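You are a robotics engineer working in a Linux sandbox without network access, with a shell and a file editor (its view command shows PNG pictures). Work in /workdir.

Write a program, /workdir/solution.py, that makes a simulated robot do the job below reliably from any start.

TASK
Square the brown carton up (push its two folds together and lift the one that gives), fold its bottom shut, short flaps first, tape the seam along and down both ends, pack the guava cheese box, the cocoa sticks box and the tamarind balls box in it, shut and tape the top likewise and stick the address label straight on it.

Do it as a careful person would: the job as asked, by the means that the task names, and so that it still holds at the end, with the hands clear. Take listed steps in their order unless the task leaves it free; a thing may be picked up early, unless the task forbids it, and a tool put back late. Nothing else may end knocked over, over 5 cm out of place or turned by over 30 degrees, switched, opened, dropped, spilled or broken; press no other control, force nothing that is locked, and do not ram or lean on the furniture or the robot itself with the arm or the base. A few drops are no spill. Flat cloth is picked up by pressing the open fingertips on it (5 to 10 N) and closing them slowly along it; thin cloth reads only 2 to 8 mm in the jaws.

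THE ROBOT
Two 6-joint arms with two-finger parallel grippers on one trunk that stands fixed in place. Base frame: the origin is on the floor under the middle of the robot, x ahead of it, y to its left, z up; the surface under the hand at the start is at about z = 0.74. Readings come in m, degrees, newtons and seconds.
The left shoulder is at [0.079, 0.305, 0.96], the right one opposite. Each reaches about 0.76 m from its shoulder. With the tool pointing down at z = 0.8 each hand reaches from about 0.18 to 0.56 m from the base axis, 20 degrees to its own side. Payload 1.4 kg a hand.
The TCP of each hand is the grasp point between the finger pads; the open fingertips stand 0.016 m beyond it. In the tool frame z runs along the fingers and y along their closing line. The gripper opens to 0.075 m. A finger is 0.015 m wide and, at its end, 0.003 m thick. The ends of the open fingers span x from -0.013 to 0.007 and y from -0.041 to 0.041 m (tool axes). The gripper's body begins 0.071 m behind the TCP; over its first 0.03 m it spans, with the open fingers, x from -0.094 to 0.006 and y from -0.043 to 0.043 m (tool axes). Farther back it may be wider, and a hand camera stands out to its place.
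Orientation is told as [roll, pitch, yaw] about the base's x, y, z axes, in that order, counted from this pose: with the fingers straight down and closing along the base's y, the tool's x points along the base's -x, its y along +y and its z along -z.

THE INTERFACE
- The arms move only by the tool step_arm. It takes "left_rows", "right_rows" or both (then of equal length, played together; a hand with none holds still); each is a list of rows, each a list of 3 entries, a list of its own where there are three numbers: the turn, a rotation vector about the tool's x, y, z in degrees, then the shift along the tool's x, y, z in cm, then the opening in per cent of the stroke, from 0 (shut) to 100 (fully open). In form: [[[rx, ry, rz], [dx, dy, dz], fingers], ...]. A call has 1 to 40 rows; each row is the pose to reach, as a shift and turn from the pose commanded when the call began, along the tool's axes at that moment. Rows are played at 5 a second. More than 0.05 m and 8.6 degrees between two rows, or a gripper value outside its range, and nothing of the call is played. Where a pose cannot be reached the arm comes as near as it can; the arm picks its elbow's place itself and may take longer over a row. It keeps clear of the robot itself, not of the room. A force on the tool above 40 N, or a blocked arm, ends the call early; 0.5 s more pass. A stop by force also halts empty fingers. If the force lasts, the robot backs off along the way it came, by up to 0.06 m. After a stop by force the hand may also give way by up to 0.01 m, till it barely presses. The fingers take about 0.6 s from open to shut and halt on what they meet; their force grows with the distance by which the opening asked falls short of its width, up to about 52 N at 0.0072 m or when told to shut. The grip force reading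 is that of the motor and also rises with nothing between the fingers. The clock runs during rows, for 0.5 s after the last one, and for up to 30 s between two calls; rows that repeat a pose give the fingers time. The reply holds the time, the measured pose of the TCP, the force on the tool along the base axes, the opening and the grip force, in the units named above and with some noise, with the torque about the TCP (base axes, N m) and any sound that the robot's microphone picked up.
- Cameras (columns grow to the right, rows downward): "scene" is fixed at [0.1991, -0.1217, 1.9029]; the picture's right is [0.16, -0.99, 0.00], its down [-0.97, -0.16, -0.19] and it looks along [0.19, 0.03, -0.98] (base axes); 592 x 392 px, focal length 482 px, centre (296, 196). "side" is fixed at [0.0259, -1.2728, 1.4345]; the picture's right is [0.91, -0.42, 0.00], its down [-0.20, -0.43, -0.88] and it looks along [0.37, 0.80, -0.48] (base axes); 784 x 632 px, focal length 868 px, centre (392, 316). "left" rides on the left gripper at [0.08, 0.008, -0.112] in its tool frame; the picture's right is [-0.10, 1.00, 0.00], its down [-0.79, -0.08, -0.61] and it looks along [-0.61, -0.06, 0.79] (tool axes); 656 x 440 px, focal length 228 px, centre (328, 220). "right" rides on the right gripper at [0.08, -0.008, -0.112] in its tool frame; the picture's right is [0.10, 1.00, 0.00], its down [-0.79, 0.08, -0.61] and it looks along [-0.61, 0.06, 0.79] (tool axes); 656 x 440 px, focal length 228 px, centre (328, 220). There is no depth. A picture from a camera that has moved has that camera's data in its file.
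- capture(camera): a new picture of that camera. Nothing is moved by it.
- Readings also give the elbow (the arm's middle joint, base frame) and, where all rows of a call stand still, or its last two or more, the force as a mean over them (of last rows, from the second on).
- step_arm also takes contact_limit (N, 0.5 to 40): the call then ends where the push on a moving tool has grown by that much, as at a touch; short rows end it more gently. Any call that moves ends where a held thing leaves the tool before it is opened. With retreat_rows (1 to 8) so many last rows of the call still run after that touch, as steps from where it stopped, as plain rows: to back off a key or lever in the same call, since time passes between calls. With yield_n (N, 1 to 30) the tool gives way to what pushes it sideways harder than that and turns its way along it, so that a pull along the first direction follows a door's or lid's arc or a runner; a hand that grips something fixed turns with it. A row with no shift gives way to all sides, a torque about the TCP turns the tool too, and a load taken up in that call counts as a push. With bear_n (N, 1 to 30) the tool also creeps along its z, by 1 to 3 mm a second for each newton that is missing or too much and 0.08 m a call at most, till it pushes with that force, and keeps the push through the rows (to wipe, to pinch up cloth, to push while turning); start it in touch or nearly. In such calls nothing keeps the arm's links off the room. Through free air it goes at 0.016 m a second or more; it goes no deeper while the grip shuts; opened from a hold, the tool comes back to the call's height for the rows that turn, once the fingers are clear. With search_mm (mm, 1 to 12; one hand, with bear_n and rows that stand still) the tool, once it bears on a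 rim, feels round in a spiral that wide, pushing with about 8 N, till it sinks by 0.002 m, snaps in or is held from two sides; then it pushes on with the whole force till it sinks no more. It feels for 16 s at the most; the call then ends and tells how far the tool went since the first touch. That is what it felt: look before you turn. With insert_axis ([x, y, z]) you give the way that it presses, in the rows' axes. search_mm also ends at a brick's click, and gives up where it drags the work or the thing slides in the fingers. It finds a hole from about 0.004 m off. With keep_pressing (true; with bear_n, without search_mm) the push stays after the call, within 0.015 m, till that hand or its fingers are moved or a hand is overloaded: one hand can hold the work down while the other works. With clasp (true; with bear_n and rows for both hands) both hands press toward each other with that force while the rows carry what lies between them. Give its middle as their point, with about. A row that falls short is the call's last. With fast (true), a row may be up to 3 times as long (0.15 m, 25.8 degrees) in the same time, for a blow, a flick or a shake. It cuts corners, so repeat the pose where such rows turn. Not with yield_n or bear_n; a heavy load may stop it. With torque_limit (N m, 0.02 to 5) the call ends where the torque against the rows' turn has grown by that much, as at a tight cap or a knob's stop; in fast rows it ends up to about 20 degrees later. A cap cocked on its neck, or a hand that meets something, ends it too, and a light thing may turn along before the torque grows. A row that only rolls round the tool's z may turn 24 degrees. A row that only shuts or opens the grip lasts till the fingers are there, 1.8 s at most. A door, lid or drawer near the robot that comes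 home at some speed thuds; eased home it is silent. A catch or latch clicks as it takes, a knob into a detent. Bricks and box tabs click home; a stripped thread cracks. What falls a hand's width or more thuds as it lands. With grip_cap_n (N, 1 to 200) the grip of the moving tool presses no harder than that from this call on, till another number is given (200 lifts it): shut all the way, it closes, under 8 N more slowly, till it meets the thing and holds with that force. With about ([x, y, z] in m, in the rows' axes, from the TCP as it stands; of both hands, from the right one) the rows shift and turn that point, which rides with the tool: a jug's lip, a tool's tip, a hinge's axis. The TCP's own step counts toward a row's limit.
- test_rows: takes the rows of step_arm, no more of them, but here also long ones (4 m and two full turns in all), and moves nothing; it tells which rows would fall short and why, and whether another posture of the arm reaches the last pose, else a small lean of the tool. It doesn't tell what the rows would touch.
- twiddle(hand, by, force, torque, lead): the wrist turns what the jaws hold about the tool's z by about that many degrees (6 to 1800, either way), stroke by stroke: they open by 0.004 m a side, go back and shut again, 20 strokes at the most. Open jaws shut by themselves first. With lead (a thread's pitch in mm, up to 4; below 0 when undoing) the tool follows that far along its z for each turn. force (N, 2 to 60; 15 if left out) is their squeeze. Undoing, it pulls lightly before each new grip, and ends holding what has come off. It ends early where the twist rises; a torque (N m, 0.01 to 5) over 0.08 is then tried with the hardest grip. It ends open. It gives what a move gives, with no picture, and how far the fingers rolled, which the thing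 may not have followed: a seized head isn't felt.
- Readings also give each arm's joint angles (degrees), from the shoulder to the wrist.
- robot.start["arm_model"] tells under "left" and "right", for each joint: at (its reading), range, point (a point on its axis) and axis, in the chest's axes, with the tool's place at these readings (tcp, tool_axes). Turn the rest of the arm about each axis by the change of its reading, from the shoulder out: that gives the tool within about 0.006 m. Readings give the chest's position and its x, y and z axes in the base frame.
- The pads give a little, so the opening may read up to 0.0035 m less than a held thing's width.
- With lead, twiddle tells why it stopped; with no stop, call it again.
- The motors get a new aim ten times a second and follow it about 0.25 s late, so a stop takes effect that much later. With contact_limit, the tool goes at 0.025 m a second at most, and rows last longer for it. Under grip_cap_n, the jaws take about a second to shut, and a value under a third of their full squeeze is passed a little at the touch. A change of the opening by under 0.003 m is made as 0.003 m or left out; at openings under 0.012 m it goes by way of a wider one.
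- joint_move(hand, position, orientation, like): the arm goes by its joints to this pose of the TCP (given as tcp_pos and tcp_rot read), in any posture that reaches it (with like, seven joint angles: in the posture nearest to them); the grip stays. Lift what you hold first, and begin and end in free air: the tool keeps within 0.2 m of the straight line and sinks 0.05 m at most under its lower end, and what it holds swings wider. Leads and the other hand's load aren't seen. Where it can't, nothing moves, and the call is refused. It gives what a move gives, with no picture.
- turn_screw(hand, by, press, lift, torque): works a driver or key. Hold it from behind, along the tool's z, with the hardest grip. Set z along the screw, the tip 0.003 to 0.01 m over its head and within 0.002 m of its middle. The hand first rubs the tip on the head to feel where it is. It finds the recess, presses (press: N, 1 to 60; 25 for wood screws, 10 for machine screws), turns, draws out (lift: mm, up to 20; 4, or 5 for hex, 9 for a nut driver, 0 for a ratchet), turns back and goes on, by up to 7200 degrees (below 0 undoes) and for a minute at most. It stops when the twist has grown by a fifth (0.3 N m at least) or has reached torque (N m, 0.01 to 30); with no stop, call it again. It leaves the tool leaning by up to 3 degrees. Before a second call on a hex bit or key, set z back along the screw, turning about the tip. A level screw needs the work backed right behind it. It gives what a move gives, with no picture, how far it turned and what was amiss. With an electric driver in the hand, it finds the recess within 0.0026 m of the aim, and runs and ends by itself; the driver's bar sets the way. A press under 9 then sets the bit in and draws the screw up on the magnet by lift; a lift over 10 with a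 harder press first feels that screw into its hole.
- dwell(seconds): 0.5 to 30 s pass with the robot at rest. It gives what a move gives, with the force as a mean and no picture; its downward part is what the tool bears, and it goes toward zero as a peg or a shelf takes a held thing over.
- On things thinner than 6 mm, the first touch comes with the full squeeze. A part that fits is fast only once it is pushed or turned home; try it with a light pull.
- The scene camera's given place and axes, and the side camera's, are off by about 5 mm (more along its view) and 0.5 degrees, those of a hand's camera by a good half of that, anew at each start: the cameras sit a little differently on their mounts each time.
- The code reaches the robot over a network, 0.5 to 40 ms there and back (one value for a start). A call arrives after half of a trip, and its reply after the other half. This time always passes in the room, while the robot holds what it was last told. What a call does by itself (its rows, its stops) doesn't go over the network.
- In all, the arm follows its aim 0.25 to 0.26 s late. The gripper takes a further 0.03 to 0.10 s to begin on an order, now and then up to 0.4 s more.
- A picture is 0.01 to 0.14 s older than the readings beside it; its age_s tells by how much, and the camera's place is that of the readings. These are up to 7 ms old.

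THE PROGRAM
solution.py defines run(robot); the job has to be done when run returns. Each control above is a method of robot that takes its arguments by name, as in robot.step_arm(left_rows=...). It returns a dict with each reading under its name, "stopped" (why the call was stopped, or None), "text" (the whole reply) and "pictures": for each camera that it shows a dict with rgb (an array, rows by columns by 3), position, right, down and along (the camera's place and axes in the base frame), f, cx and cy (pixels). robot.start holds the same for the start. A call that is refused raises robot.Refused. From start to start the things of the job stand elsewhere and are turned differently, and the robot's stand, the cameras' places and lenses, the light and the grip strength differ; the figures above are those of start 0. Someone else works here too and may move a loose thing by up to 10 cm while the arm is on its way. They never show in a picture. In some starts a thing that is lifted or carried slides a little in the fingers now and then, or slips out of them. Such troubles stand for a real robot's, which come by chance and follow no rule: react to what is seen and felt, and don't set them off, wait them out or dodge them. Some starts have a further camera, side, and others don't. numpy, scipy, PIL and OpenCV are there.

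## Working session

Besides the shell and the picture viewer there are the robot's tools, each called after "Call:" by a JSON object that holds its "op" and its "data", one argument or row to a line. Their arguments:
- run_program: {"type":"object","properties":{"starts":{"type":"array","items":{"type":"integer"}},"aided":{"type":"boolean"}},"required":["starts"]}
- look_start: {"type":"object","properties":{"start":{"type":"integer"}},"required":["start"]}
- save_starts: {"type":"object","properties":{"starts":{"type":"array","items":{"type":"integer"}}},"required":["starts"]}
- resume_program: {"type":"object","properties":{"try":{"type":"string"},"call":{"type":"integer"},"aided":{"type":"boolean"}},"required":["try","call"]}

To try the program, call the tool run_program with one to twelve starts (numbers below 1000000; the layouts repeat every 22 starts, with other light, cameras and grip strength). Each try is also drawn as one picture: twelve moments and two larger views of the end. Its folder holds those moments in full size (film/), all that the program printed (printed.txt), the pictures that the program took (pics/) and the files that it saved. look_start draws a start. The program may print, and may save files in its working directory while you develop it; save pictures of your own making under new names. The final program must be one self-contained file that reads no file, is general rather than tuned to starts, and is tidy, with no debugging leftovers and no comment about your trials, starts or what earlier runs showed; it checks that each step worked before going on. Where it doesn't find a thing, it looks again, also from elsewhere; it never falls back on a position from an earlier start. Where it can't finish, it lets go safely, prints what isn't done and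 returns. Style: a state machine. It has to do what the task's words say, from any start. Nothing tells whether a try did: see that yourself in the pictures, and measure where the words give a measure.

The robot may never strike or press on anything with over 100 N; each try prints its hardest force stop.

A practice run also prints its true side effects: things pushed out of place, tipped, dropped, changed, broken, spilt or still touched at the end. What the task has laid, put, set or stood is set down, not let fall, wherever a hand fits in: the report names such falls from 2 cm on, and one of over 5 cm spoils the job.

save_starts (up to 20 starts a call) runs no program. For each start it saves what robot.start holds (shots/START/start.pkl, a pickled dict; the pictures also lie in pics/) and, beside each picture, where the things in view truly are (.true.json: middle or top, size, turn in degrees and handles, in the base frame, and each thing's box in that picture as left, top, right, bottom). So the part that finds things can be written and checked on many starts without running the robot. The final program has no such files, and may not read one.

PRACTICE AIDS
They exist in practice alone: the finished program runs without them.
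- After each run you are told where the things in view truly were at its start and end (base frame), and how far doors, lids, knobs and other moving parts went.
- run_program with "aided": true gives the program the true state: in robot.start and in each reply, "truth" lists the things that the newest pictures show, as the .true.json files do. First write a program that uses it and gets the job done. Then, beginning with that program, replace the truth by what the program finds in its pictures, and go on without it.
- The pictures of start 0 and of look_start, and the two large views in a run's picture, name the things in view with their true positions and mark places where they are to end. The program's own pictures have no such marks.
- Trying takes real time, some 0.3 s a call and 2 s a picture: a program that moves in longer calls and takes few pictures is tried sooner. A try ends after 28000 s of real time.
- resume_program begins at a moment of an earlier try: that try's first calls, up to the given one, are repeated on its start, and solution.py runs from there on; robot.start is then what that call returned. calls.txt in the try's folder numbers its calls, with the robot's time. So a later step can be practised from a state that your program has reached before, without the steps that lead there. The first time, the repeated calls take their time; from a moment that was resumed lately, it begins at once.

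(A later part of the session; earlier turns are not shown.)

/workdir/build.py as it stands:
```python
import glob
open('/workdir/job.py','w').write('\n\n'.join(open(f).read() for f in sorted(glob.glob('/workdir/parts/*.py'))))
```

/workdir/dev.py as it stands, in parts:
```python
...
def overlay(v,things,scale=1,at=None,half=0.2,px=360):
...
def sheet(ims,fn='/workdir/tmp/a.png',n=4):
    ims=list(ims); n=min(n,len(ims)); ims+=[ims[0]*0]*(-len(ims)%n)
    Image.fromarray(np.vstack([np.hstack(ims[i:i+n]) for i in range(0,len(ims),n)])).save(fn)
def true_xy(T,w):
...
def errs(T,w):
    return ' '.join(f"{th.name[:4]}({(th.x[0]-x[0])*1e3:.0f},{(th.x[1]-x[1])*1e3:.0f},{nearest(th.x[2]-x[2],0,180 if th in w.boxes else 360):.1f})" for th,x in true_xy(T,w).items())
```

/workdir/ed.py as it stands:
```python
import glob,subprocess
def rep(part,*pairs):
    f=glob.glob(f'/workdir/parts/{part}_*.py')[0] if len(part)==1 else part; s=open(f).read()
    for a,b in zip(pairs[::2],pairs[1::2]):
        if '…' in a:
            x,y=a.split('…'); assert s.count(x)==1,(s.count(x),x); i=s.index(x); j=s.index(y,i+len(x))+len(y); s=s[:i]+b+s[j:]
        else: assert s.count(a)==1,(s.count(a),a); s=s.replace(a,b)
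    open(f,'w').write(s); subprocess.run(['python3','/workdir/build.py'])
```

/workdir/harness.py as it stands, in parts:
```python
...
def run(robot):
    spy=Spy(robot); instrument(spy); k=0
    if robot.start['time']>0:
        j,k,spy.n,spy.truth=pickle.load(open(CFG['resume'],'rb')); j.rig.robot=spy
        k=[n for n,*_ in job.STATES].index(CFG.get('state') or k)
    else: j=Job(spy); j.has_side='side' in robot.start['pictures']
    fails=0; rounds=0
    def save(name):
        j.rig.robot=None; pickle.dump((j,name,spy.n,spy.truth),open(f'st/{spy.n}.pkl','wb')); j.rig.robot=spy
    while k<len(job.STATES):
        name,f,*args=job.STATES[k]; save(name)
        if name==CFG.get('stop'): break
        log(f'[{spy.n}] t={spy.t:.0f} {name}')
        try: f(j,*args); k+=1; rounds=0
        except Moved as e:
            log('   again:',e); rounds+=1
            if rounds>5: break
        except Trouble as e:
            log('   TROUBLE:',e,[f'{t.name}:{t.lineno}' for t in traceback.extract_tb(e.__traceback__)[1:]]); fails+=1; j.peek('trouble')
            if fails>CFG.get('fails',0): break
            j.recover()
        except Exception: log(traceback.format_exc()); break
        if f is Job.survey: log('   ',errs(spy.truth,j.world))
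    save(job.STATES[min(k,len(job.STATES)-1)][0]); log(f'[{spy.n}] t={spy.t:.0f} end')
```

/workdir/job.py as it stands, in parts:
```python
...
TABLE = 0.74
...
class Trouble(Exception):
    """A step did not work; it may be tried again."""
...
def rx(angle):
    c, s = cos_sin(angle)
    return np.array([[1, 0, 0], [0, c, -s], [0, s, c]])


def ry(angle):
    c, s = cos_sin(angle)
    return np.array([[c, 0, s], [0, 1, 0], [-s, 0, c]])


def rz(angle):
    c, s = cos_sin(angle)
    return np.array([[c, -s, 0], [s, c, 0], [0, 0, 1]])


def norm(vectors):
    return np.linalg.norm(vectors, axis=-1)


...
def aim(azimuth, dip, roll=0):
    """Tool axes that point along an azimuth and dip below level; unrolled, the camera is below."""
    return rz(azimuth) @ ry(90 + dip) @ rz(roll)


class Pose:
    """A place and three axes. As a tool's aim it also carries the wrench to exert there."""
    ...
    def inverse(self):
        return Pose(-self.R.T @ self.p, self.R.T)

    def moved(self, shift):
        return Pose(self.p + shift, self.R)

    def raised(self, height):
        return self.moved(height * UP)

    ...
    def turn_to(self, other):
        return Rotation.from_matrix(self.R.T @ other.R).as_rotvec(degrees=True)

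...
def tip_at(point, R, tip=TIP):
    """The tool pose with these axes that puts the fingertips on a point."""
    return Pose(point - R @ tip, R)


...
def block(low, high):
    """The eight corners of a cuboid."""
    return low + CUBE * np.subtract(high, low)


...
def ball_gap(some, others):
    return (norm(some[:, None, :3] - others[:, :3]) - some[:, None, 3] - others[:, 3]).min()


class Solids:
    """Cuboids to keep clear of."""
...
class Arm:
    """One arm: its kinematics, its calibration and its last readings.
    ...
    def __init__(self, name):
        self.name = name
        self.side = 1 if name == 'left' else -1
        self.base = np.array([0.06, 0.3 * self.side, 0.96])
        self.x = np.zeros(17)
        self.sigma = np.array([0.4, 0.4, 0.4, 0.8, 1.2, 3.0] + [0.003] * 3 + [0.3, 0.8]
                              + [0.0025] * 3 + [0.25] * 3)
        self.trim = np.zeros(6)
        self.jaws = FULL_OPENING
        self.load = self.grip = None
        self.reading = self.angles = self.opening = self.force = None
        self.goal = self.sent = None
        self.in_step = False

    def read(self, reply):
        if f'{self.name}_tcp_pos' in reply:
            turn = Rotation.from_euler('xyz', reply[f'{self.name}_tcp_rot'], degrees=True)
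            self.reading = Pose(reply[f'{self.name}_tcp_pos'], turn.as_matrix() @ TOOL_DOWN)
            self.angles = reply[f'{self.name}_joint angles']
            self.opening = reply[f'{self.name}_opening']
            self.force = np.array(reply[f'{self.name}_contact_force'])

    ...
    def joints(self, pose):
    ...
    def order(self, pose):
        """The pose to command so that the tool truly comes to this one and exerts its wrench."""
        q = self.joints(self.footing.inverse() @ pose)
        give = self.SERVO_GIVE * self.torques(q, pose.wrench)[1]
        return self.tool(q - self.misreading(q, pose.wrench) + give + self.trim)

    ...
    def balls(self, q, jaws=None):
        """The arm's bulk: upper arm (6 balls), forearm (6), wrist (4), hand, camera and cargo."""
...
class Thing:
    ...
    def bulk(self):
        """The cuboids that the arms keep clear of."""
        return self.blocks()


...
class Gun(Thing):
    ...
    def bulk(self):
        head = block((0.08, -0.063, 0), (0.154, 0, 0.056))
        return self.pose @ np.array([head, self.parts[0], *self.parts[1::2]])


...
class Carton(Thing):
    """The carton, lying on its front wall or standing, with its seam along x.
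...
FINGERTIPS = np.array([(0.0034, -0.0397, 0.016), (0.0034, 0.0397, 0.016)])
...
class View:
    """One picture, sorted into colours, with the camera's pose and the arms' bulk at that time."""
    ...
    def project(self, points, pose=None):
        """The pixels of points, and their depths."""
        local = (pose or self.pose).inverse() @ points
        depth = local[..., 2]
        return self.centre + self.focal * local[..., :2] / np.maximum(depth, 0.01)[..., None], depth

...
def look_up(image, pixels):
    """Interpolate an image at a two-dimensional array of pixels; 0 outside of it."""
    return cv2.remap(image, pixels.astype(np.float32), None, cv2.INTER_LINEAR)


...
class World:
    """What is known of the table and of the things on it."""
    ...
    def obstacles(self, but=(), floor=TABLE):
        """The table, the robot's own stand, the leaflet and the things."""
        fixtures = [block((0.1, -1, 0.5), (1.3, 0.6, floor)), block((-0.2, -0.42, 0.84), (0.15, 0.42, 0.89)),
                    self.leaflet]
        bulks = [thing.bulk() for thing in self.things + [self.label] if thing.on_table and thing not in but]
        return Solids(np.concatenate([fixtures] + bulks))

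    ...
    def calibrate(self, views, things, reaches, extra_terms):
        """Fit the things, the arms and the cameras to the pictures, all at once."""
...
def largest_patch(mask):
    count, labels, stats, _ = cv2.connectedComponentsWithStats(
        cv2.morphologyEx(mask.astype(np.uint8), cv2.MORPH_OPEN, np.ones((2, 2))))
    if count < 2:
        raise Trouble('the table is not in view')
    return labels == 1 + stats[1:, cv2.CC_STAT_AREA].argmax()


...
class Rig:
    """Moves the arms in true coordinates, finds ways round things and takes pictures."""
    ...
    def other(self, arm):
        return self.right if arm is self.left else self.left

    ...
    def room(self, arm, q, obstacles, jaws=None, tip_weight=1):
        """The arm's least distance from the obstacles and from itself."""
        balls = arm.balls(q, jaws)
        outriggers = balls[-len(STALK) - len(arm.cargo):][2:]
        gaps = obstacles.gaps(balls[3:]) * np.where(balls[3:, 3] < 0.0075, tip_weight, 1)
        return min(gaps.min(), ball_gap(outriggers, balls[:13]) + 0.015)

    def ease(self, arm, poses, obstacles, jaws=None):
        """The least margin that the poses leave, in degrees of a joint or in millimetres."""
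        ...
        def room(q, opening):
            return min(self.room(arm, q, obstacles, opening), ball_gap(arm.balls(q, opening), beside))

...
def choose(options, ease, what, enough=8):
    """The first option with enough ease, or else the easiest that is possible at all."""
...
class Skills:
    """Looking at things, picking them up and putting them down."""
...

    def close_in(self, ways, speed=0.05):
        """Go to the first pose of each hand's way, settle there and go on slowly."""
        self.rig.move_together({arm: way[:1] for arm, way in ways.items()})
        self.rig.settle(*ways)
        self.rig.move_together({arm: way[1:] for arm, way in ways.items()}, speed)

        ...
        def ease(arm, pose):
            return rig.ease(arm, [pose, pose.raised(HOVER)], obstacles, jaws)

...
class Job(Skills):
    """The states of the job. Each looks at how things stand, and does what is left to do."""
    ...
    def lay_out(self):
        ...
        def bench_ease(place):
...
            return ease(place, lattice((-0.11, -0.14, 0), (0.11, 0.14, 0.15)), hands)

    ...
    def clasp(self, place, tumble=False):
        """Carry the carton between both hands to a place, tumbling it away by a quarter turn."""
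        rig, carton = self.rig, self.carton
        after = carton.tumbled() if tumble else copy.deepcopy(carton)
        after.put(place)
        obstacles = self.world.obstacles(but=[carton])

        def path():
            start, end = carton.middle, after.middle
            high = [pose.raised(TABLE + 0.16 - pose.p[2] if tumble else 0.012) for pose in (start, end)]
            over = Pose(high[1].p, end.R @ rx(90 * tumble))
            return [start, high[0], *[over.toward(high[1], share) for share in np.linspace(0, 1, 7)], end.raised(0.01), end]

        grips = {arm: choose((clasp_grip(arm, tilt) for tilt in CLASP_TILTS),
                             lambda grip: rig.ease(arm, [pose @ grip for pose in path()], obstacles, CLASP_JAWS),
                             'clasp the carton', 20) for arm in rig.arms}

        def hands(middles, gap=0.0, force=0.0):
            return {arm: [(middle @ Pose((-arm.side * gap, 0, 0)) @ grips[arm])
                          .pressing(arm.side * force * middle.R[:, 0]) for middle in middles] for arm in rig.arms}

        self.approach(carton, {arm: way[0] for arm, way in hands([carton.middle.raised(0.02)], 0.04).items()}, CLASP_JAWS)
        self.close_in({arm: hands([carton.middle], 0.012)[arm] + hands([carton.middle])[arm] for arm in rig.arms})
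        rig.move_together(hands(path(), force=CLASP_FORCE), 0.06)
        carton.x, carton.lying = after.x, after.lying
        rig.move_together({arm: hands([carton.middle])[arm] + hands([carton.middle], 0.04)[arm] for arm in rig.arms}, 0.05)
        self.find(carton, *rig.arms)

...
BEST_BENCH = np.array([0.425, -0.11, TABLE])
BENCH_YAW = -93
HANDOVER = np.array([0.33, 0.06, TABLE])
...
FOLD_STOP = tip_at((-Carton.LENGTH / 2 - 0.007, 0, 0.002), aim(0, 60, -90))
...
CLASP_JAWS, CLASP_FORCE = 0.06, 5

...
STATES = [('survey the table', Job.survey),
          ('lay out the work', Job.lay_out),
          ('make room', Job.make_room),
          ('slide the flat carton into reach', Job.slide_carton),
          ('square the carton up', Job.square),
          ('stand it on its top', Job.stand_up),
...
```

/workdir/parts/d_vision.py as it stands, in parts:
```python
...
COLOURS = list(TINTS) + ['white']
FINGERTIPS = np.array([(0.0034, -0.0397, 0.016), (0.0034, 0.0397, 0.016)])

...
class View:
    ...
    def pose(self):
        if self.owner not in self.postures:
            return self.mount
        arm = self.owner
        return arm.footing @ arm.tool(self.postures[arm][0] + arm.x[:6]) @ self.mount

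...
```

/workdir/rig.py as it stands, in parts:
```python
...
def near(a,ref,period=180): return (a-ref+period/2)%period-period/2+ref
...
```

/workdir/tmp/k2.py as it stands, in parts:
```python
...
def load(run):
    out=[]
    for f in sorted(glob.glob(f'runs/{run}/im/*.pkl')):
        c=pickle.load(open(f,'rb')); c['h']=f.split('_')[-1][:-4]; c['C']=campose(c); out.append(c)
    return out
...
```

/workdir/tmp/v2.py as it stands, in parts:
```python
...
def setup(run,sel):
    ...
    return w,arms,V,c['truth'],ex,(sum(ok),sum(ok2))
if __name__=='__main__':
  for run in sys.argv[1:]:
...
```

Call:
{"op": "run_program", "data": {
  "starts": [0,6,14],
  "aided": true
}}

```text
start 0: the program ran to its end; ended at 81 s after 49 calls; force stops 0; side effects: none; picture: runs/061_start0/film.png
truly, at the start (base frame, m): brown carton middle [0.417, -0.239, 0.742], turned -63.0 degrees; guava cheese box middle [0.467, -0.025, 0.756], turned -93.0 degrees; brown carton inside top [0.377, -0.259, 0.813], turned -63.0 degrees; cocoa sticks box middle [0.634, -0.162, 0.758], turned -8.0 degrees; tamarind balls box middle [0.324, -0.055, 0.759], turned 12.0 degrees; address label middle [0.603, 0.012, 0.815], turned -104.0 degrees; brown carton left bottom flap middle [0.327, -0.245, 0.748], turned to 0.0 degrees (shut 90.0, open 0.0); brown carton front bottom flap middle [0.34, -0.278, 0.742], turned to 0.0 degrees (shut 90.0, open 0.0); brown carton left wall middle [0.401, -0.207, 0.748], turned to 2.0 degrees (shut 90.0, open 0.0); brown carton back bottom flap middle [0.405, -0.403, 0.751], turned to 0.0 degrees (shut 90.0, open 0.0); brown carton right bottom flap middle [0.424, -0.432, 0.744], turned to -0.0 degrees (shut 90.0, open 0.0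); brown carton back wall middle [0.481, -0.363, 0.751], turned to 178.0 degrees (shut 90.0, open 0.0); brown carton left top flap middle [0.474, -0.17, 0.748], turned to 0.0 degrees (shut 90.0, open 0.0); brown carton front top flap middle [0.493, -0.199, 0.742], turned to 0.0 degrees (shut 90.0, open 0.0); brown carton back top flap middle [0.558, -0.323, 0.751], turned to 0.0 degrees (shut 90.0, open 0.0); brown carton right top flap middle [0.571, -0.356, 0.744], turned to -0.0 degrees (shut 90.0, open 0.0)
truly, at the end (base frame, m): brown carton middle [0.417, -0.239, 0.742], turned -63.0 degrees; guava cheese box middle [0.467, -0.025, 0.756], turned -93.0 degrees; brown carton inside top [0.377, -0.259, 0.813], turned -63.0 degrees; cocoa sticks box middle [0.634, -0.162, 0.758], turned -8.0 degrees; tamarind balls box middle [0.324, -0.055, 0.759], turned 12.0 degrees; address label middle [0.603, 0.012, 0.815], turned -104.0 degrees; red tape gun middle [0.486, -0.578, 0.769], turned 32.0 degrees; brown carton right bottom flap middle [0.424, -0.432, 0.744], turned to -0.0 degrees (shut 90.0, open 0.0)
truly, parts that move: brown carton left bottom flap turns from 90 (shut) to 0 (open) degrees: 0 at the start, 0 to 0 on the way, 0 at the end; brown carton front bottom flap turns from 90 (shut) to 0 (open) degrees: 0 at the start, 0 to 0 on the way, 0 at the end; brown carton left wall turns from 90 (shut) to 0 (open) degrees: 2 at the start, 2 to 2 on the way, 2 at the end; brown carton back bottom flap turns from 90 (shut) to 0 (open) degrees: 0 at the start, 0 to 0 on the way, 0 at the end; brown carton right bottom flap turns from 90 (shut) to 0 (open) degrees: -0 at the start, -0 to -0 on the way, -0 at the end; brown carton back wall turns from 90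 (shut) to 0 (open) degrees: 178 at the start, 178 to 178 on the way, 178 at the end; brown carton left top flap turns from 90 (shut) to 0 (open) degrees: 0 at the start, 0 to 0 on the way, 0 at the end; brown carton front top flap turns from 90 (shut) to 0 (open) degrees: 0 at the start, 0 to 0 on the way, 0 at the end

start 6: the program ran to its end; ended at 77 s after 47 calls; force stops 0; side effects: none; picture: runs/061_start6/film.png
truly, at the start (base frame, m): brown carton middle [0.443, -0.206, 0.742], turned -103.0 degrees; guava cheese box middle [0.438, 0.205, 0.756], turned 118.0 degrees; brown carton inside top [0.399, -0.196, 0.813], turned -103.0 degrees; cocoa sticks box middle [0.478, 0.018, 0.758], turned -13.0 degrees; tamarind balls box middle [0.35, 0.073, 0.759], turned -85.0 degrees; address label middle [0.54, 0.129, 0.815], turned -82.0 degrees; brown carton left bottom flap middle [0.37, -0.153, 0.748], turned to 0.0 degrees (shut 90.0, open 0.0); brown carton front bottom flap middle [0.359, -0.186, 0.742], turned to 0.0 degrees (shut 90.0, open 0.0); brown carton left wall middle [0.451, -0.172, 0.748], turned to 2.0 degrees (shut 90.0, open 0.0); brown carton back bottom flap middle [0.327, -0.322, 0.751], turned to 0.0 degrees (shut 90.0, open 0.0); brown carton back wall middle [0.411, -0.342, 0.751], turned to 178.0 degrees (shut 90.0, open 0.0); brown carton right bottom flap middle [0.322, -0.357, 0.744], turned to -0.0 degrees (shut 90.0, open 0.0); brown carton left top flap middle [0.531, -0.19, 0.748], turned to 0.0 degrees (shut 90.0, open 0.0); brown carton front top flap middle [0.527, -0.225, 0.742], turned to 0.0 degrees (shut 90.0, open 0.0); brown carton right wall middle [0.403, -0.376, 0.744], turned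 to 2.0 degrees (shut 90.0, open 0.0); brown carton back top flap middle [0.495, -0.362, 0.751], turned to 0.0 degrees (shut 90.0, open 0.0)
truly, at the end (base frame, m): guava cheese box middle [0.438, 0.205, 0.756], turned 118.0 degrees; brown carton inside top [0.399, -0.196, 0.813], turned -103.0 degrees; cocoa sticks box middle [0.478, 0.018, 0.758], turned -13.0 degrees; tamarind balls box middle [0.35, 0.073, 0.759], turned -85.0 degrees; address label middle [0.54, 0.129, 0.815], turned -82.0 degrees; red tape gun middle [0.505, -0.584, 0.769], turned -8.0 degrees
truly, parts that move: brown carton left bottom flap turns from 90 (shut) to 0 (open) degrees: 0 at the start, 0 to 0 on the way, 0 at the end; brown carton front bottom flap turns from 90 (shut) to 0 (open) degrees: 0 at the start, 0 to 0 on the way, 0 at the end; brown carton left wall turns from 90 (shut) to 0 (open) degrees: 2 at the start, 2 to 2 on the way, 2 at the end; brown carton back bottom flap turns from 90 (shut) to 0 (open) degrees: 0 at the start, 0 to 0 on the way, 0 at the end; brown carton back wall turns from 90 (shut) to 0 (open) degrees: 178 at the start, 178 to 178 on the way, 178 at the end; brown carton right bottom flap turns from 90 (shut) to 0 (open) degrees: -0 at the start, -0 to -0 on the way, -0 at the end; brown carton left top flap turns from 90 (shut) to 0 (open) degrees: 0 at the start, 0 to 0 on the way, 0 at the end; brown carton front top flap turns from 90 (shut) to 0 (open) degrees: 0 at the start, 0 to 0 on the way, 0 at the end

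start 14: the program ran to its end; ended at 80 s after 47 calls; force stops 0; side effects: none; picture: runs/061_start14/film.png
truly, at the start (base frame, m): brown carton middle [0.297, -0.304, 0.742], turned 4.0 degrees; guava cheese box middle [0.352, 0.073, 0.756], turned 157.0 degrees; brown carton inside top [0.3, -0.349, 0.813], turned 4.0 degrees; cocoa sticks box middle [0.397, -0.093, 0.758], turned 106.0 degrees; tamarind balls box middle [0.266, -0.063, 0.759], turned -131.0 degrees; address label middle [0.539, -0.002, 0.815], turned -53.0 degrees; brown carton left bottom flap middle [0.267, -0.389, 0.748], turned to 0.0 degrees (shut 90.0, open 0.0); brown carton front bottom flap middle [0.303, -0.39, 0.742], turned to 0.0 degrees (shut 90.0, open 0.0); brown carton left wall middle [0.262, -0.307, 0.748], turned to 2.0 degrees (shut 90.0, open 0.0); brown carton back bottom flap middle [0.442, -0.381, 0.751], turned to 0.0 degrees (shut 90.0, open 0.0); brown carton left top flap middle [0.256, -0.224, 0.748], turned to 0.0 degrees (shut 90.0, open 0.0); brown carton back wall middle [0.436, -0.295, 0.751], turned to 178.0 degrees (shut 90.0, open 0.0); brown carton front top flap middle [0.291, -0.218, 0.742], turned to 0.0 degrees (shut 90.0, open 0.0); brown carton right bottom flap middle [0.477, -0.375, 0.744], turned to -0.0 degrees (shut 90.0, open 0.0); brown carton back top flap middle [0.43, -0.209, 0.751], turned to 0.0 degrees (shut 90.0, open 0.0); red tape gun middle [0.425, -0.589, 0.769], turned 24.0 degrees
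truly, at the end (base frame, m): brown carton middle [0.297, -0.304, 0.742], turned 4.0 degrees; guava cheese box middle [0.352, 0.073, 0.756], turned 157.0 degrees; brown carton inside top [0.3, -0.349, 0.813], turned 4.0 degrees; cocoa sticks box middle [0.397, -0.093, 0.758], turned 106.0 degrees; tamarind balls box middle [0.266, -0.063, 0.759], turned -131.0 degrees; address label middle [0.539, -0.002, 0.815], turned -53.0 degrees; red tape gun middle [0.425, -0.589, 0.769], turned 24.0 degrees
truly, parts that move: brown carton left bottom flap turns from 90 (shut) to 0 (open) degrees: 0 at the start, 0 to 0 on the way, 0 at the end; brown carton front bottom flap turns from 90 (shut) to 0 (open) degrees: 0 at the start, 0 to 0 on the way, 0 at the end; brown carton left wall turns from 90 (shut) to 0 (open) degrees: 2 at the start, 2 to 2 on the way, 2 at the end; brown carton back bottom flap turns from 90 (shut) to 0 (open) degrees: 0 at the start, 0 to 0 on the way, 0 at the end; brown carton left top flap turns from 90 (shut) to 0 (open) degrees: 0 at the start, 0 to 0 on the way, 0 at the end; brown carton back wall turns from 90 (shut) to 0 (open) degrees: 178 at the start, 178 to 178 on the way, 178 at the end; brown carton front top flap turns from 90 (shut) to 0 (open) degrees: 0 at the start, 0 to 0 on the way, 0 at the end; brown carton right bottom flap turns from 90 (shut) to 0 (open) degrees: -0 at the start, -0 to -0 on the way, -0 at the end
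```

```bash
cd /workdir; tail -n 30 runs/060*/log.txt
```

```text
tail: cannot open 'runs/060*/log.txt' for reading: No such file or directory
```

```bash
cd /workdir && tail -n 30 runs/061*/log.txt; cat > dry.py <<'E'
"""Kinematic dry run from a state pickle: python3 dry.py runs/X/st/N.pkl [first state] [stop]"""
import sys,traceback
from dev import *
def fake(j):
    rig=j.rig; worst={}
    def play(s,paths,**o):
        n=len(next(iter(paths.values()))); j.clock+=n/5+0.5; j.calls+=1
        where=next(f'{t.name}:{t.lineno}' for t in traceback.extract_stack()[::-1] if t.filename.endswith('job.py') and not hasattr(Rig,t.name) and t.name not in('close_in',))
        O=s.world.obstacles(but=[j.carton]); C=Solids(j.carton.bulk())
        def note(k,v,lim):
            if v<lim: worst[where,k]=min(round(v,1),worst.get((where,k),99))
        for i in range(n):
            B={}
            for a in s.arms:
                if a in paths:
                    P=paths[a][i]; o_=a.order(P)
                    note(a.name+' step',min(50-1e3*norm(o_.p-a.sent.p),8.6-norm(a.sent.turn_to(o_))),0); a.goal=P; a.sent=o_; a.reading=a.order(P.moved(0))
                    q=a.joints(o_); note(a.name+' slack',min((q-a.LOW).min(),(a.HIGH-q).min()),1); note(a.name+' room',1e3*s.room(a,a.joints(P),O),-1.5)
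                B[a]=a.balls(a.joints(a.goal))
            note('arms',1e3*ball_gap(*B.values()),5)
        for a in paths: a.opening=a.jaws or j.fake_opening(a,where)
    Rig.play=play; Rig.get_in_step=lambda s,a:None; Rig.look=lambda s,o:None; Job.peek=lambda *a,**k:None; job.log=lambda *a:None
    Skills.find=lambda s,t,*a:[]
    j.fake_opening=lambda a,where:0.02 if a.load is j.gun else 0.045 if where.startswith('take') or a.load else 0.002
    j.clock=j.calls=0
    return worst
def go(f,first=None,stop=None,verbose=True):
    j,name,n,T=pickle.load(open(f,'rb')); worst=fake(j); names=[s[0] for s in STATES]; out=[]
    for name,fn,*args in STATES[names.index(first or name):]:
        if name==stop: break
        t=time.time(); c=j.clock
        try:
            for _ in range(6):
                try: fn(j,*args); break
                except Moved as e: pass
            else: raise Trouble('endless')
        except Trouble as e: out.append(f'  TROUBLE {name}: {e} {[(t.name,t.lineno) for t in traceback.extract_tb(e.__traceback__)[1:-1]]}'); break
        if verbose or time.time()-t>25: out.append(f'  {name}: cpu {time.time()-t:.0f} sim {j.clock-c:.0f}')
    print(f,'bench',j.bench and j.bench.p[:2],'sq',j.squaring_place and j.squaring_place.p[:2],f'{j.clock:.0f}s {j.calls} calls',*out,*[f'  {k} {v}' for k,v in worst.items()],sep='\n' if verbose else ' ')
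    return j
if __name__=='__main__':
    fs=[a for a in sys.argv[1:] if a.endswith('.pkl')]
    for f in fs: go(f,*[a for a in sys.argv[1:] if a not in fs],verbose=len(fs)==1)
E
mkdir -p lay; for n in 0 6 14; do cp runs/061_start$n/st/4?.pkl lay/$n.pkl; done; for n in 0 6 14; do python3 dry.py lay/$n.pkl 'lay out the work'; done
```

```text
==> runs/061_start0/log.txt <==
[0] t=0 survey the table
   TROUBLE: the left camera does not show the fingers ['survey:1186', 'fingertip_term:712']
  [49] peek trouble mid None yaw -63.0 wall nan botLFRB nan nan -0 nan top nan nan nan nan l err [-0.  1. -0.] F [ 0.  0. -0.] r err [-1.  1. -3.] F [ 3. -2.  4.]
[49] t=81 end

==> runs/061_start14/log.txt <==
[0] t=0 survey the table
    tape(4,1,0.5) addr(5,0,-0.5) brow(5,0,-0.1) guav(4,1,-0.2) coco(5,1,0.8) tama(5,2,-0.2)
[47] t=80 lay out the work
[47] t=80 end

==> runs/061_start6/log.txt <==
[0] t=0 survey the table
    tape(9,6,0.6) addr(5,5,0.3) brow(8,4,0.1) guav(7,4,-0.3) coco(8,4,0.0) tama(6,2,-3.6)
[47] t=77 lay out the work
[47] t=77 end
lay/0.pkl
bench
[ 0.415 -0.11 ]
sq
[ 0.425 -0.11 ]
102s 62 calls
  lay out the work: cpu 0 sim 0
  make room: cpu 2 sim 52
  slide the flat carton into reach: cpu 0 sim 18
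  square the carton up: cpu 0 sim 33
  TROUBLE stand it on its top: there is no way to clasp the carton [('stand_up', 1356), ('clasp', 1340)]
  ('take:1083', 'left room') -24.0
  ('take:1083', 'right room') -20.6
lay/6.pkl
bench
[ 0.425 -0.11 ]
sq
[ 0.425 -0.14 ]
101s 62 calls
  lay out the work: cpu 0 sim 0
  make room: cpu 2 sim 53
  slide the flat carton into reach: cpu 0 sim 16
  square the carton up: cpu 0 sim 32
  TROUBLE stand it on its top: there is no way to clasp the carton [('stand_up', 1356), ('clasp', 1340)]
  ('take:1083', 'right room') -23.5
  ('take:1083', 'left room') -21.5
lay/14.pkl
bench
[ 0.425 -0.18 ]
sq
[ 0.365 -0.25 ]
97s 60 calls
  lay out the work: cpu 0 sim 0
  make room: cpu 1 sim 46
  slide the flat carton into reach: cpu 0 sim 17
  square the carton up: cpu 0 sim 34
  TROUBLE stand it on its top: there is no way to clasp the carton [('stand_up', 1356), ('clasp', 1340)]
  ('take:1083', 'left room') -24.0
  ('take:1083', 'right room') -14.0
  ('square:1314', 'right slack') 0.7
  ('square:1323', 'right slack') -0.6
```

```bash
cd /workdir && ls runs/061_start0/pics | head -8; cat runs/061_start0/pics/$(ls runs/061_start0/pics | grep left.json | sed -n 3p); python3 - <<'E'
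from dev import *
for n in(6,14):
    j=pickle.load(open(f'lay/{n}.pkl','rb'))[0]
    for a in j.rig.arms: print(a.x[:6],a.x[6:9]*1e3,a.x[9:11],a.x[11:14]*1e3,a.x[14:])
    print(j.rig.scene.x)
fs=sorted(glob.glob('runs/061_start0/pics/*left.png'))[1:]
sheet([np.array(Image.open(f).convert('RGB').resize((328,220))) for f in fs],n=5)
E
```

```text
000_left.json
000_left.png
000_right.json
000_right.png
000_scene.json
000_scene.png
000_side.json
000_side.png
{"position": [0.262, -0.0519, 0.9572], "right": [0.0568, 0.6492, -0.7585], "down": [0.5874, 0.5926, 0.5511], "along": [0.8073, -0.4769, -0.3477], "f": 228.2, "cx": 328.0, "cy": 220.0, "age_s": 0.104}[ 0.34  -0.041  0.099 -1.483  0.301  2.622] [ 1.329 -1.507  1.004] [-0.018 -0.537] [-0.229  3.411  4.733] [ 0.222  0.048 -0.18 ]
[ 0.312  0.523  0.014 -3.769  0.122 -2.817] [-4.119  1.433  1.002] [ 0.223 -0.943] [-1.797 -1.15  -6.787] [-0.236 -0.167 -0.171]
[-0.007 -0.006  0.003 -0.222  0.119 -0.159]
[-0.166  0.041 -0.112 -1.596  1.233 -1.249] [-0.692 -0.522  0.8  ] [ 0.234 -0.504] [-0.921 -2.934 11.521] [-0.04   0.134  0.033]
[-0.158  0.355 -0.251 -0.789  0.391  0.951] [ 0.75  -0.479 -1.84 ] [ 0.086 -1.107] [-1.997  1.529 -3.799] [ 0.052  0.131 -0.155]
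[-0.     0.003  0.002  0.237 -0.038 -0.113]
```

View /workdir/tmp/a.png

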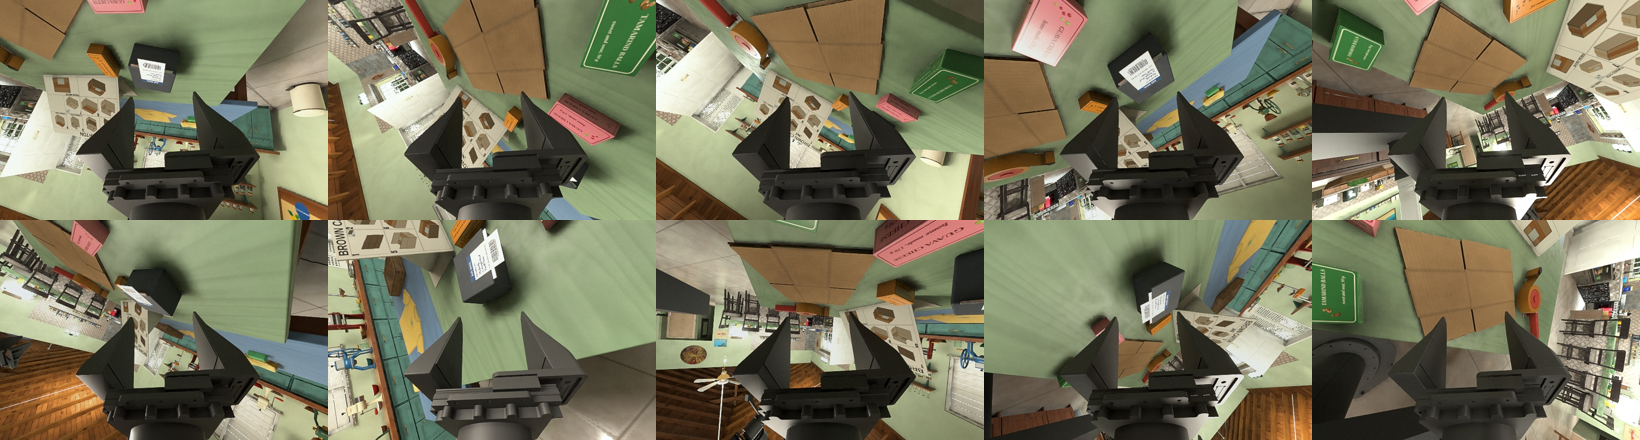

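```bash
cd /workdir && python3 - <<'E'
from dev import *
ims=[]
for run,n in(('061_start0',0),('061_start6',6),('061_start14',14)):
  j=pickle.load(open(f'lay/{n}.pkl','rb'))[0]; st=pickle.load(open(f'shots/{n}/start.pkl','rb'))
  for a in j.rig.arms:
    x=a.x.copy(); a.read(st); v=View(st['pictures'][a.name],a,j.rig.arms,{}); print(v.told.p,v.focal,v.size)
    I=np.array([np.array(Image.open(f).convert('RGB')) for f in sorted(glob.glob(f'runs/{run}/pics/*{a.name}.png'))[1:]])
    M=np.median(I,0).astype(np.uint8); e=v.project(FINGERTIPS,v.told)[0]; g=v.project(FINGERTIPS,v.mount)[0]
    for k in(0,1):
        c=e[k].round().astype(int); im=cv2.resize(M[c[1]-20:c[1]+30,c[0]-25:c[0]+25],None,fx=6,fy=6,interpolation=cv2.INTER_NEAREST)
        for p,col in((e[k],(255,0,0)),(g[k],(0,255,255))): cv2.circle(im,((p-c+(25.5,20.5))*6).astype(int).tolist(),3,col,-1)
        ims.append(im)
sheet(ims,n=4)
E
```

```text
[ 0.079  0.007 -0.112] 228.2 (440, 656)
[ 0.081 -0.009 -0.112] 228.2 (440, 656)
[ 0.08   0.008 -0.111] 228.2 (440, 656)
[ 0.081 -0.008 -0.112] 228.2 (440, 656)
[ 0.08   0.008 -0.111] 228.2 (440, 656)
[ 0.08  -0.008 -0.112] 228.2 (440, 656)
```

View /workdir/tmp/a.png

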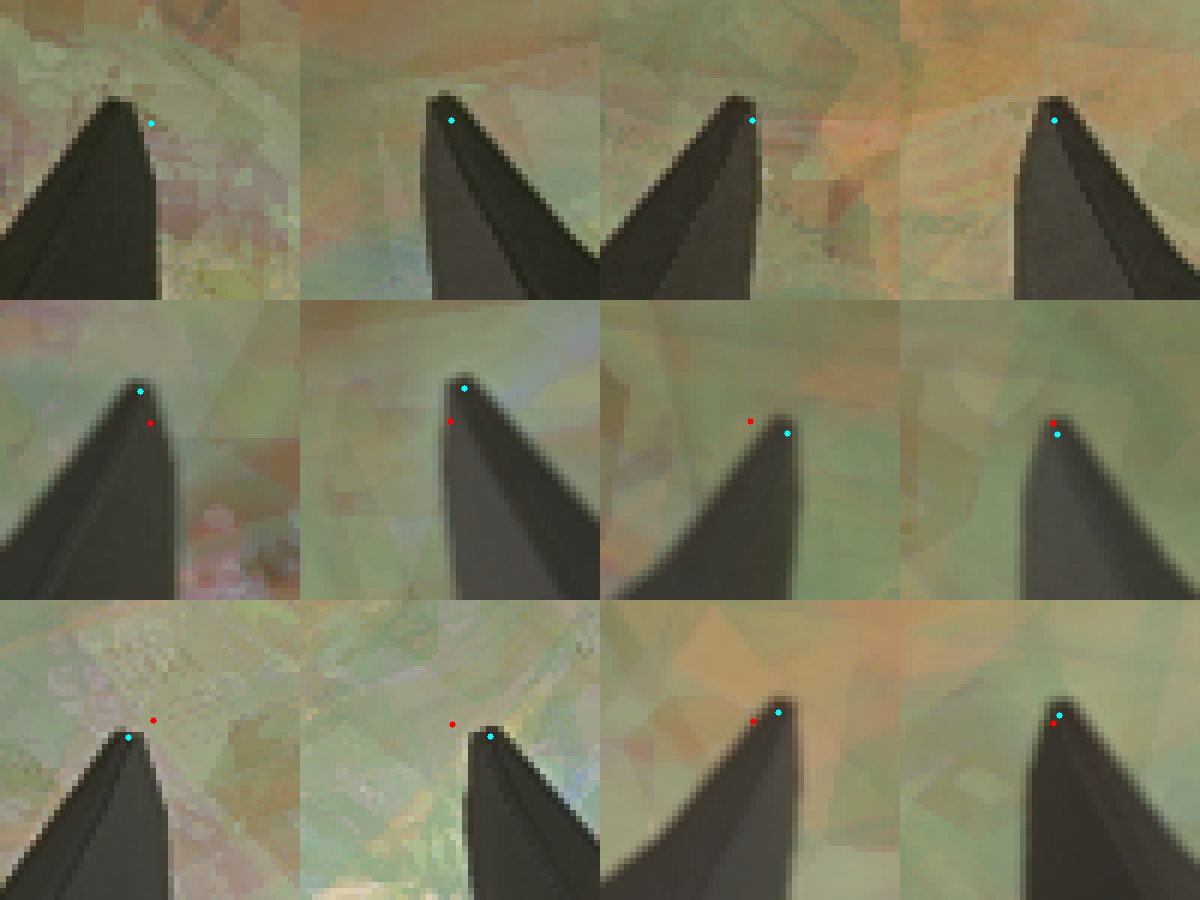

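```bash
cd /workdir && python3 - <<'E'
from ed import rep
rep('d','''    fingers = np.mean([other.shows…near[:, 1].min()))
''','''    shade = np.median([other.rgb[..., 1] for other in views], 0).astype(np.float32)
    patch = np.dstack(np.meshgrid(np.arange(-20, 20, 0.25), np.arange(-16, 32, 0.25)))
    tips = []
    for expected in view.project(FINGERTIPS, view.told)[0]:
        values = look_up(shade, expected + patch)
        dark, light = np.percentile(values, 4), np.median(values[:80])
        if dark > 0.75 * light:
            raise Trouble(f'the {view.owner.name} camera does not show the fingers')
        finger = (expected + patch)[largest_patch(values < (dark + light) / 2)]
        top = finger[:, 1].min()
        tips.append((finger[finger[:, 1] < top + 2, 0].mean(), top))
''')
rep('b','[0.0025] * 3 + [0.25] * 3','[0.003, 0.003, 0.006] + [0.3] * 3')
E
cat > tmp/v7.py <<'E'
import sys; sys.path.insert(0,'/workdir'); sys.path.insert(0,'/workdir/tmp')
from v2 import *
from scipy.optimize import least_squares
for run in('059_start3','059_start5','059_start15'):
    w,arms,V,T,ex,ok=setup(run,lambda i:True); print(run,ok,errs(T,w))
    for a in arms: print('  ',a.x[:6].round(1),(a.x[6:9]*1e3).round(1),a.x[9:11].round(2),(a.x[11:14]*1e3).round(1),a.x[14:].round(2))
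    w.calibrate(V,w.things+[w.label],(4,3,2,2,2),[]); print(errs(T,w))
    for a,(f,_) in zip(arms,ex):
        old=FINGERTIPS.copy()
        def g(p): FINGERTIPS[:,:2]=p.reshape(2,2); return f()[:4]
        print('  ',a.x[:6].round(1),(a.x[6:9]*1e3).round(1),a.x[9:11].round(2),(a.x[11:14]*1e3).round(1),a.x[14:].round(2),(least_squares(g,old[:,:2].ravel()).x*1e3).round(1)); FINGERTIPS[:]=old
E
python3 tmp/v7.py
```

```text
059_start3 (6, 6) tape(-0,4,-0.5) addr(1,4,0.3) brow(1,2,0.4) guav(1,5,-1.3) coco(2,3,0.8) tama(1,3,0.3)
   [-0.1  0.1  0.4 -0.2  1.3 -1. ] [-0.5 -1.4 -1.4] [ 0.45 -1.27] [-1.4 -1.1  1. ] [ 0.2  -0.14 -0.52]
   [-0.2 -0.   0.5 -0.3  0.9 -3.3] [ 2.   1.7 -0.4] [-0.16 -0.78] [-0.7 -0.8 -3.1] [ 0.02  0.4  -0.13]
tape(0,2,0.3) addr(-1,3,0.3) brow(1,2,0.4) guav(0,3,-0.8) coco(1,2,0.3) tama(1,2,0.7)
   [-0.   0.1  0.3 -0.1  1.3 -1.3] [-0.8 -1.8 -2.5] [ 0.4  -1.26] [-0.6 -1.6  1. ] [ 0.16 -0.33 -0.31] [  4.1 -37.8   4.3  41.4]
   [-0.2 -0.   0.4 -0.3  0.9 -3.6] [ 1.9  1.9 -0.5] [-0.29 -0.82] [ 0.  -1.  -3.1] [-0.01  0.21  0.07] [  5.1 -39.2   4.5  39.9]
059_start5 (6, 6) tape(-1,3,0.2) addr(3,7,-15.0) brow(-1,1,-0.6) guav(1,4,-2.3) coco(-0,2,0.0) tama(0,2,0.7)
   [ 0.2 -0.4 -0.   0.1 -1.1  1.6] [-0.2  2.6 -1.9] [ 0.2  -0.32] [ 0.9 -2.1  3.2] [-0.13  0.23 -0.63]
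   [ 0.   0.2  0.4 -0.8  0.3  3.3] [-1.3 -2.   0.3] [ 0.05 -0.82] [-2.   0.5 -1.1] [-0.19  0.05  0.04]
tape(-1,2,0.7) addr(0,3,-9.7) brow(-2,0,-0.6) guav(1,2,-0.8) coco(-1,0,0.1) tama(-1,1,-0.1)
   [ 0.2 -0.5 -0.   0.1 -1.1  1. ] [-0.2  2.2 -2.9] [ 0.08 -0.22] [ 2.3 -2.2  3. ] [-0.15 -0.14 -0.2 ] [  4.9 -38.6   5.2  40.2]
   [-0.   0.1  0.5 -0.8  0.3  3.3] [-1.6 -2.3  0.7] [-0.09 -0.85] [-1.4  0.3 -1.1] [-0.18 -0.02  0.02] [  4.8 -39.2   4.7  39.7]
059_start15 (6, 6) tape(-6,2,1.2) addr(-5,2,-0.3) brow(-5,2,0.0) guav(-5,3,-0.4) coco(-5,2,0.5) tama(-5,3,0.1)
   [-0.1 -0.1  0.7 -0.   0.4 -1.1] [-1.5  3.1  1.6] [ 0.17 -0.67] [1.  0.2 2.1] [ 0.14  0.05 -0.07]
   [-0.3 -0.2  0.3  1.   1.5  4.9] [ 2.  -2.4  0. ] [-0.04 -0.3 ] [ 2.9  2.7 -3.6] [-0.21  0.2  -0.09]
tape(-6,0,1.4) addr(-6,1,-0.1) brow(-5,0,-0.0) guav(-5,2,-0.5) coco(-5,1,0.7) tama(-5,2,0.1)
   [-0.1 -0.1  0.5  0.1  0.4 -1.1] [-1.8  2.7 -0.7] [ 0.05 -0.74] [1.1 0.1 2.5] [ 0.13  0.02 -0.04] [  5.6 -38.7   5.9  39.4]
   [-0.4 -0.2  0.4  0.9  1.5  4.7] [ 2.1 -2.6  0.4] [-0.21 -0.31] [ 3.2  2.3 -3.7] [-0.25  0.11  0.06] [  5.5 -39.5   5.   39.7]
```

```bash
cd /workdir && sed -i 's/(0.0034, -0.0397, 0.016), (0.0034, 0.0397, 0.016)/(0.005, -0.0394, 0.016), (0.005, 0.0394, 0.016)/' parts/d_vision.py && python3 build.py && cat > tmp/v8.py <<'E'
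import sys; sys.path.insert(0,'/workdir'); sys.path.insert(0,'/workdir/tmp')
from v2 import *
ims=[]
for run in('059_start3','059_start5','059_start15'):
    w,arms,V,T,ex,ok=setup(run,lambda i:i%2==0); print(run,ok,errs(T,w))
    x=true_xy(T,w)[w.label]; P=w.feeder.pose.inverse()@Pose((*x[:2],TABLE),rz(x[2])); print(P.p,P.yaw,w.feeder.pose.inverse()@w.label.pose.p)
    VV=sorted([v for v in V if v.owner is arms[0] and (np.abs(v.project(w.label.pose.p)[0]-(328,160))<(300,130)).all()],key=lambda v:norm(v.pose.p-w.label.pose.p))
    ims+=[overlay(v,[w.label,w.feeder],at=w.label.pose.p+(0.02,0,0.06),half=0.11,px=300) for v in([V[0]]+VV*3)[:4]]
sheet(ims)
E
python3 tmp/v8.py
```

```text
059_start3 (6, 6) tape(-0,3,0.0) addr(-0,3,0.3) brow(1,2,0.5) guav(-1,3,-0.5) coco(0,3,0.1) tama(-1,2,0.7)
[-0.046 -0.004  0.   ] 0.7712968269998923 [-0.046 -0.     0.   ]
059_start5 (6, 6) tape(-1,2,-0.0) addr(-3,-0,1.1) brow(-2,1,-0.5) guav(1,1,-0.4) coco(-2,1,0.6) tama(-1,2,-0.1)
[-0.041 -0.001  0.   ] -0.5356984299411636 [-0.044 -0.001  0.   ]
059_start15 (6, 6) tape(-6,1,1.2) addr(-6,1,-0.2) brow(-6,1,0.1) guav(-6,2,-0.6) coco(-6,1,0.8) tama(-6,3,-0.6)
[-0.036  0.001  0.   ] -1.1495295296757253 [-0.042  0.001  0.   ]
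```

View /workdir/tmp/a.png

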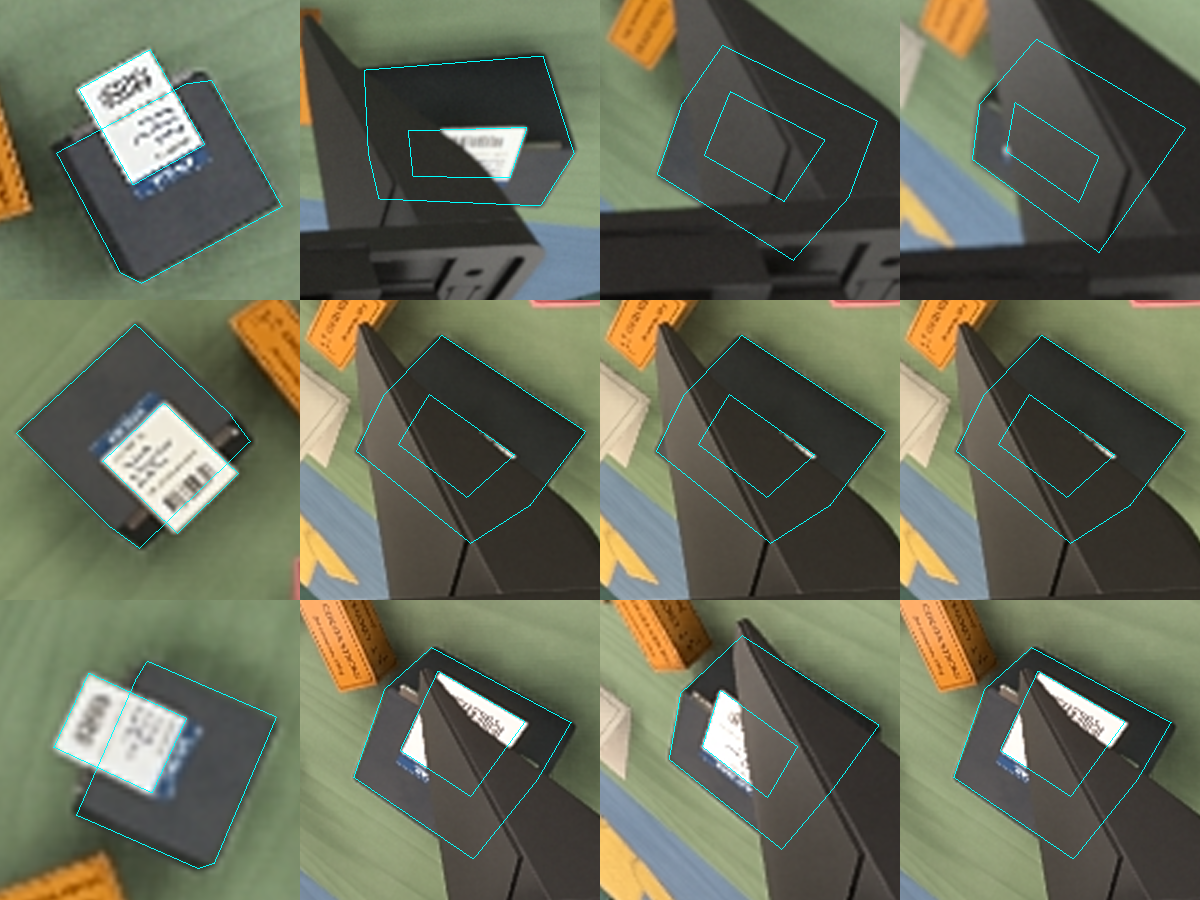

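```bash
cd /workdir && python3 - <<'E'
from ed import rep
rep('c',"""{'white': 1}, sheet[None])
""","""{'white': 1}, sheet[None])
        self.sigma = np.array([0.003, 0.003, 0.3])
""")
E
cat > tmp/f4.py <<'E'
import sys; sys.path.insert(0,'/workdir')
from dev import *
w=World(); w.leaflet=Pose((0.58,0,0.74),ry(15))@block((0,-.4,0),(.1,.03,.31)); O=w.obstacles(); A=Arm('left'),Arm('right')
class r: room=Rig.room
for X,Y in((0.425,-0.11),(0.40,-0.11),(0.425,-0.18),(0.40,-0.15)):
  for yaw in(-85,-93,-101):
    out=[]
    for a,dip,roll in((A[0],30,0),(A[0],22,0),(A[0],46,180),(A[1],46,180),(A[1],38,180),(A[1],30,180),(A[1],30,0)):
          best=(-99,0)
          for tilt in range(10,90,4):
            g=Pose(R=rx(tilt))@tip_at(np.array([-a.side*0.1086,0,0]),aim(90-90*a.side,dip,roll))
            P=[Pose((X,Y,TABLE+h),rz(yaw)@rx(t))@g for h,t in((.074,0),(.155,0),(.155,-45),(.155,-90),(.122,-90))]
            best=max(best,(round(Rig.ease(r(),a,P,O,0.06)),tilt))
          out.append('%3d@%d'%best)
    print(X,Y,yaw,' '.join(out))
E
python3 tmp/f4.py
```

```text
0.425 -0.11 -85  17@46  12@46  -1@66   2@78   2@82   3@86  -1@70
0.425 -0.11 -93  15@54  13@54   3@66   3@70   7@70  10@74   0@70
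0.425 -0.11 -101   4@66   9@66   7@70   4@58   9@62   7@66   2@58
0.4 -0.11 -85  16@46  11@42   0@62   4@74   6@78   4@82  -2@74
0.4 -0.11 -93  17@50  12@50   2@62   5@66  10@70  10@74  -1@22
0.4 -0.11 -101   7@62  12@58   8@66   7@58   9@58   6@66   0@54
0.425 -0.18 -85  21@50  17@46  -1@50  -1@38  -2@42  -1@86 -14@86
0.425 -0.18 -93  21@54  16@54  -1@34   4@78   5@82   1@82  -5@82
0.425 -0.18 -101   8@70  16@62   4@78   6@70   9@74   7@78  -2@26
0.4 -0.15 -85  19@46  14@42   0@66   2@78   3@82  -1@38 -14@10
0.4 -0.15 -93  19@50  14@50   0@70   4@70   6@78   5@78  -2@74
0.4 -0.15 -101  12@62  15@58   7@70   5@62   9@66   9@74  -1@18
```

```bash
cd /workdir && python3 - <<'E'
from ed import rep
rep('h','''choose((clasp_grip(arm, tilt) for tilt in CLASP_TILTS),''','''choose(clasp_grips(arm),''',
'''def clasp_grip(arm, tilt):…TIP + (edge, 0, 0))
''','''def clasp_grips(arm):
    """A hand's poses with its fingertips on the middle of its end wall, tilted toward the robot."""
    if arm.side > 0:
        options, edge = [aim(0, 30)], -0.006
    else:
        options, edge = [aim(180, dip, 180) for dip in (38, 44, 32)], 0.004
    wall = (-arm.side * (Carton.LENGTH / 2 + Carton.CARD), 0, 0)
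    return [Pose(R=rx(tilt)) @ tip_at(wall, axes, TIP + (edge, 0, 0)) for tilt in range(14, 88, 4) for axes in options]
''','CLASP_TILTS = (15, 30, 45, 55, 62, 66, 70, 74, 78)\n','',
'''            hands = {arm: [place.raised(0.075) @ clasp_grip(arm, 55)] for arm in rig.arms}
''','''            hands = {arm: [place.raised(0.075) @ clasp_grips(arm)[10]] for arm in rig.arms}
''','BENCH_YAW = -93','BENCH_YAW = -94')
rep('dry.py',"note(a.name+' room',1e3*s.room(a,a.joints(P),O),-1.5)","note(a.name+' room',1e3*s.room(a,a.joints(P),O),-1.5 if not where.startswith('take') else -99)")
E
for n in 0 6 14; do python3 dry.py lay/$n.pkl 'lay out the work' | tail -n +6; done; echo '{}' > cfg.json
```

```text
102s 62 calls
  lay out the work: cpu 0 sim 0
  make room: cpu 2 sim 52
  slide the flat carton into reach: cpu 0 sim 17
  square the carton up: cpu 0 sim 33
  TROUBLE stand it on its top: there is no way to clasp the carton [('stand_up', 1359), ('clasp', 1343)]
101s 62 calls
  lay out the work: cpu 0 sim 0
  make room: cpu 2 sim 53
  slide the flat carton into reach: cpu 0 sim 16
  square the carton up: cpu 0 sim 32
  TROUBLE stand it on its top: there is no way to clasp the carton [('stand_up', 1359), ('clasp', 1343)]
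104s 60 calls
  lay out the work: cpu 1 sim 0
  make room: cpu 1 sim 58
  slide the flat carton into reach: cpu 0 sim 13
  square the carton up: cpu 0 sim 34
  TROUBLE stand it on its top: there is no way to clasp the carton [('stand_up', 1359), ('clasp', 1343)]
  ('square:1326', 'right slack') 0.3
```

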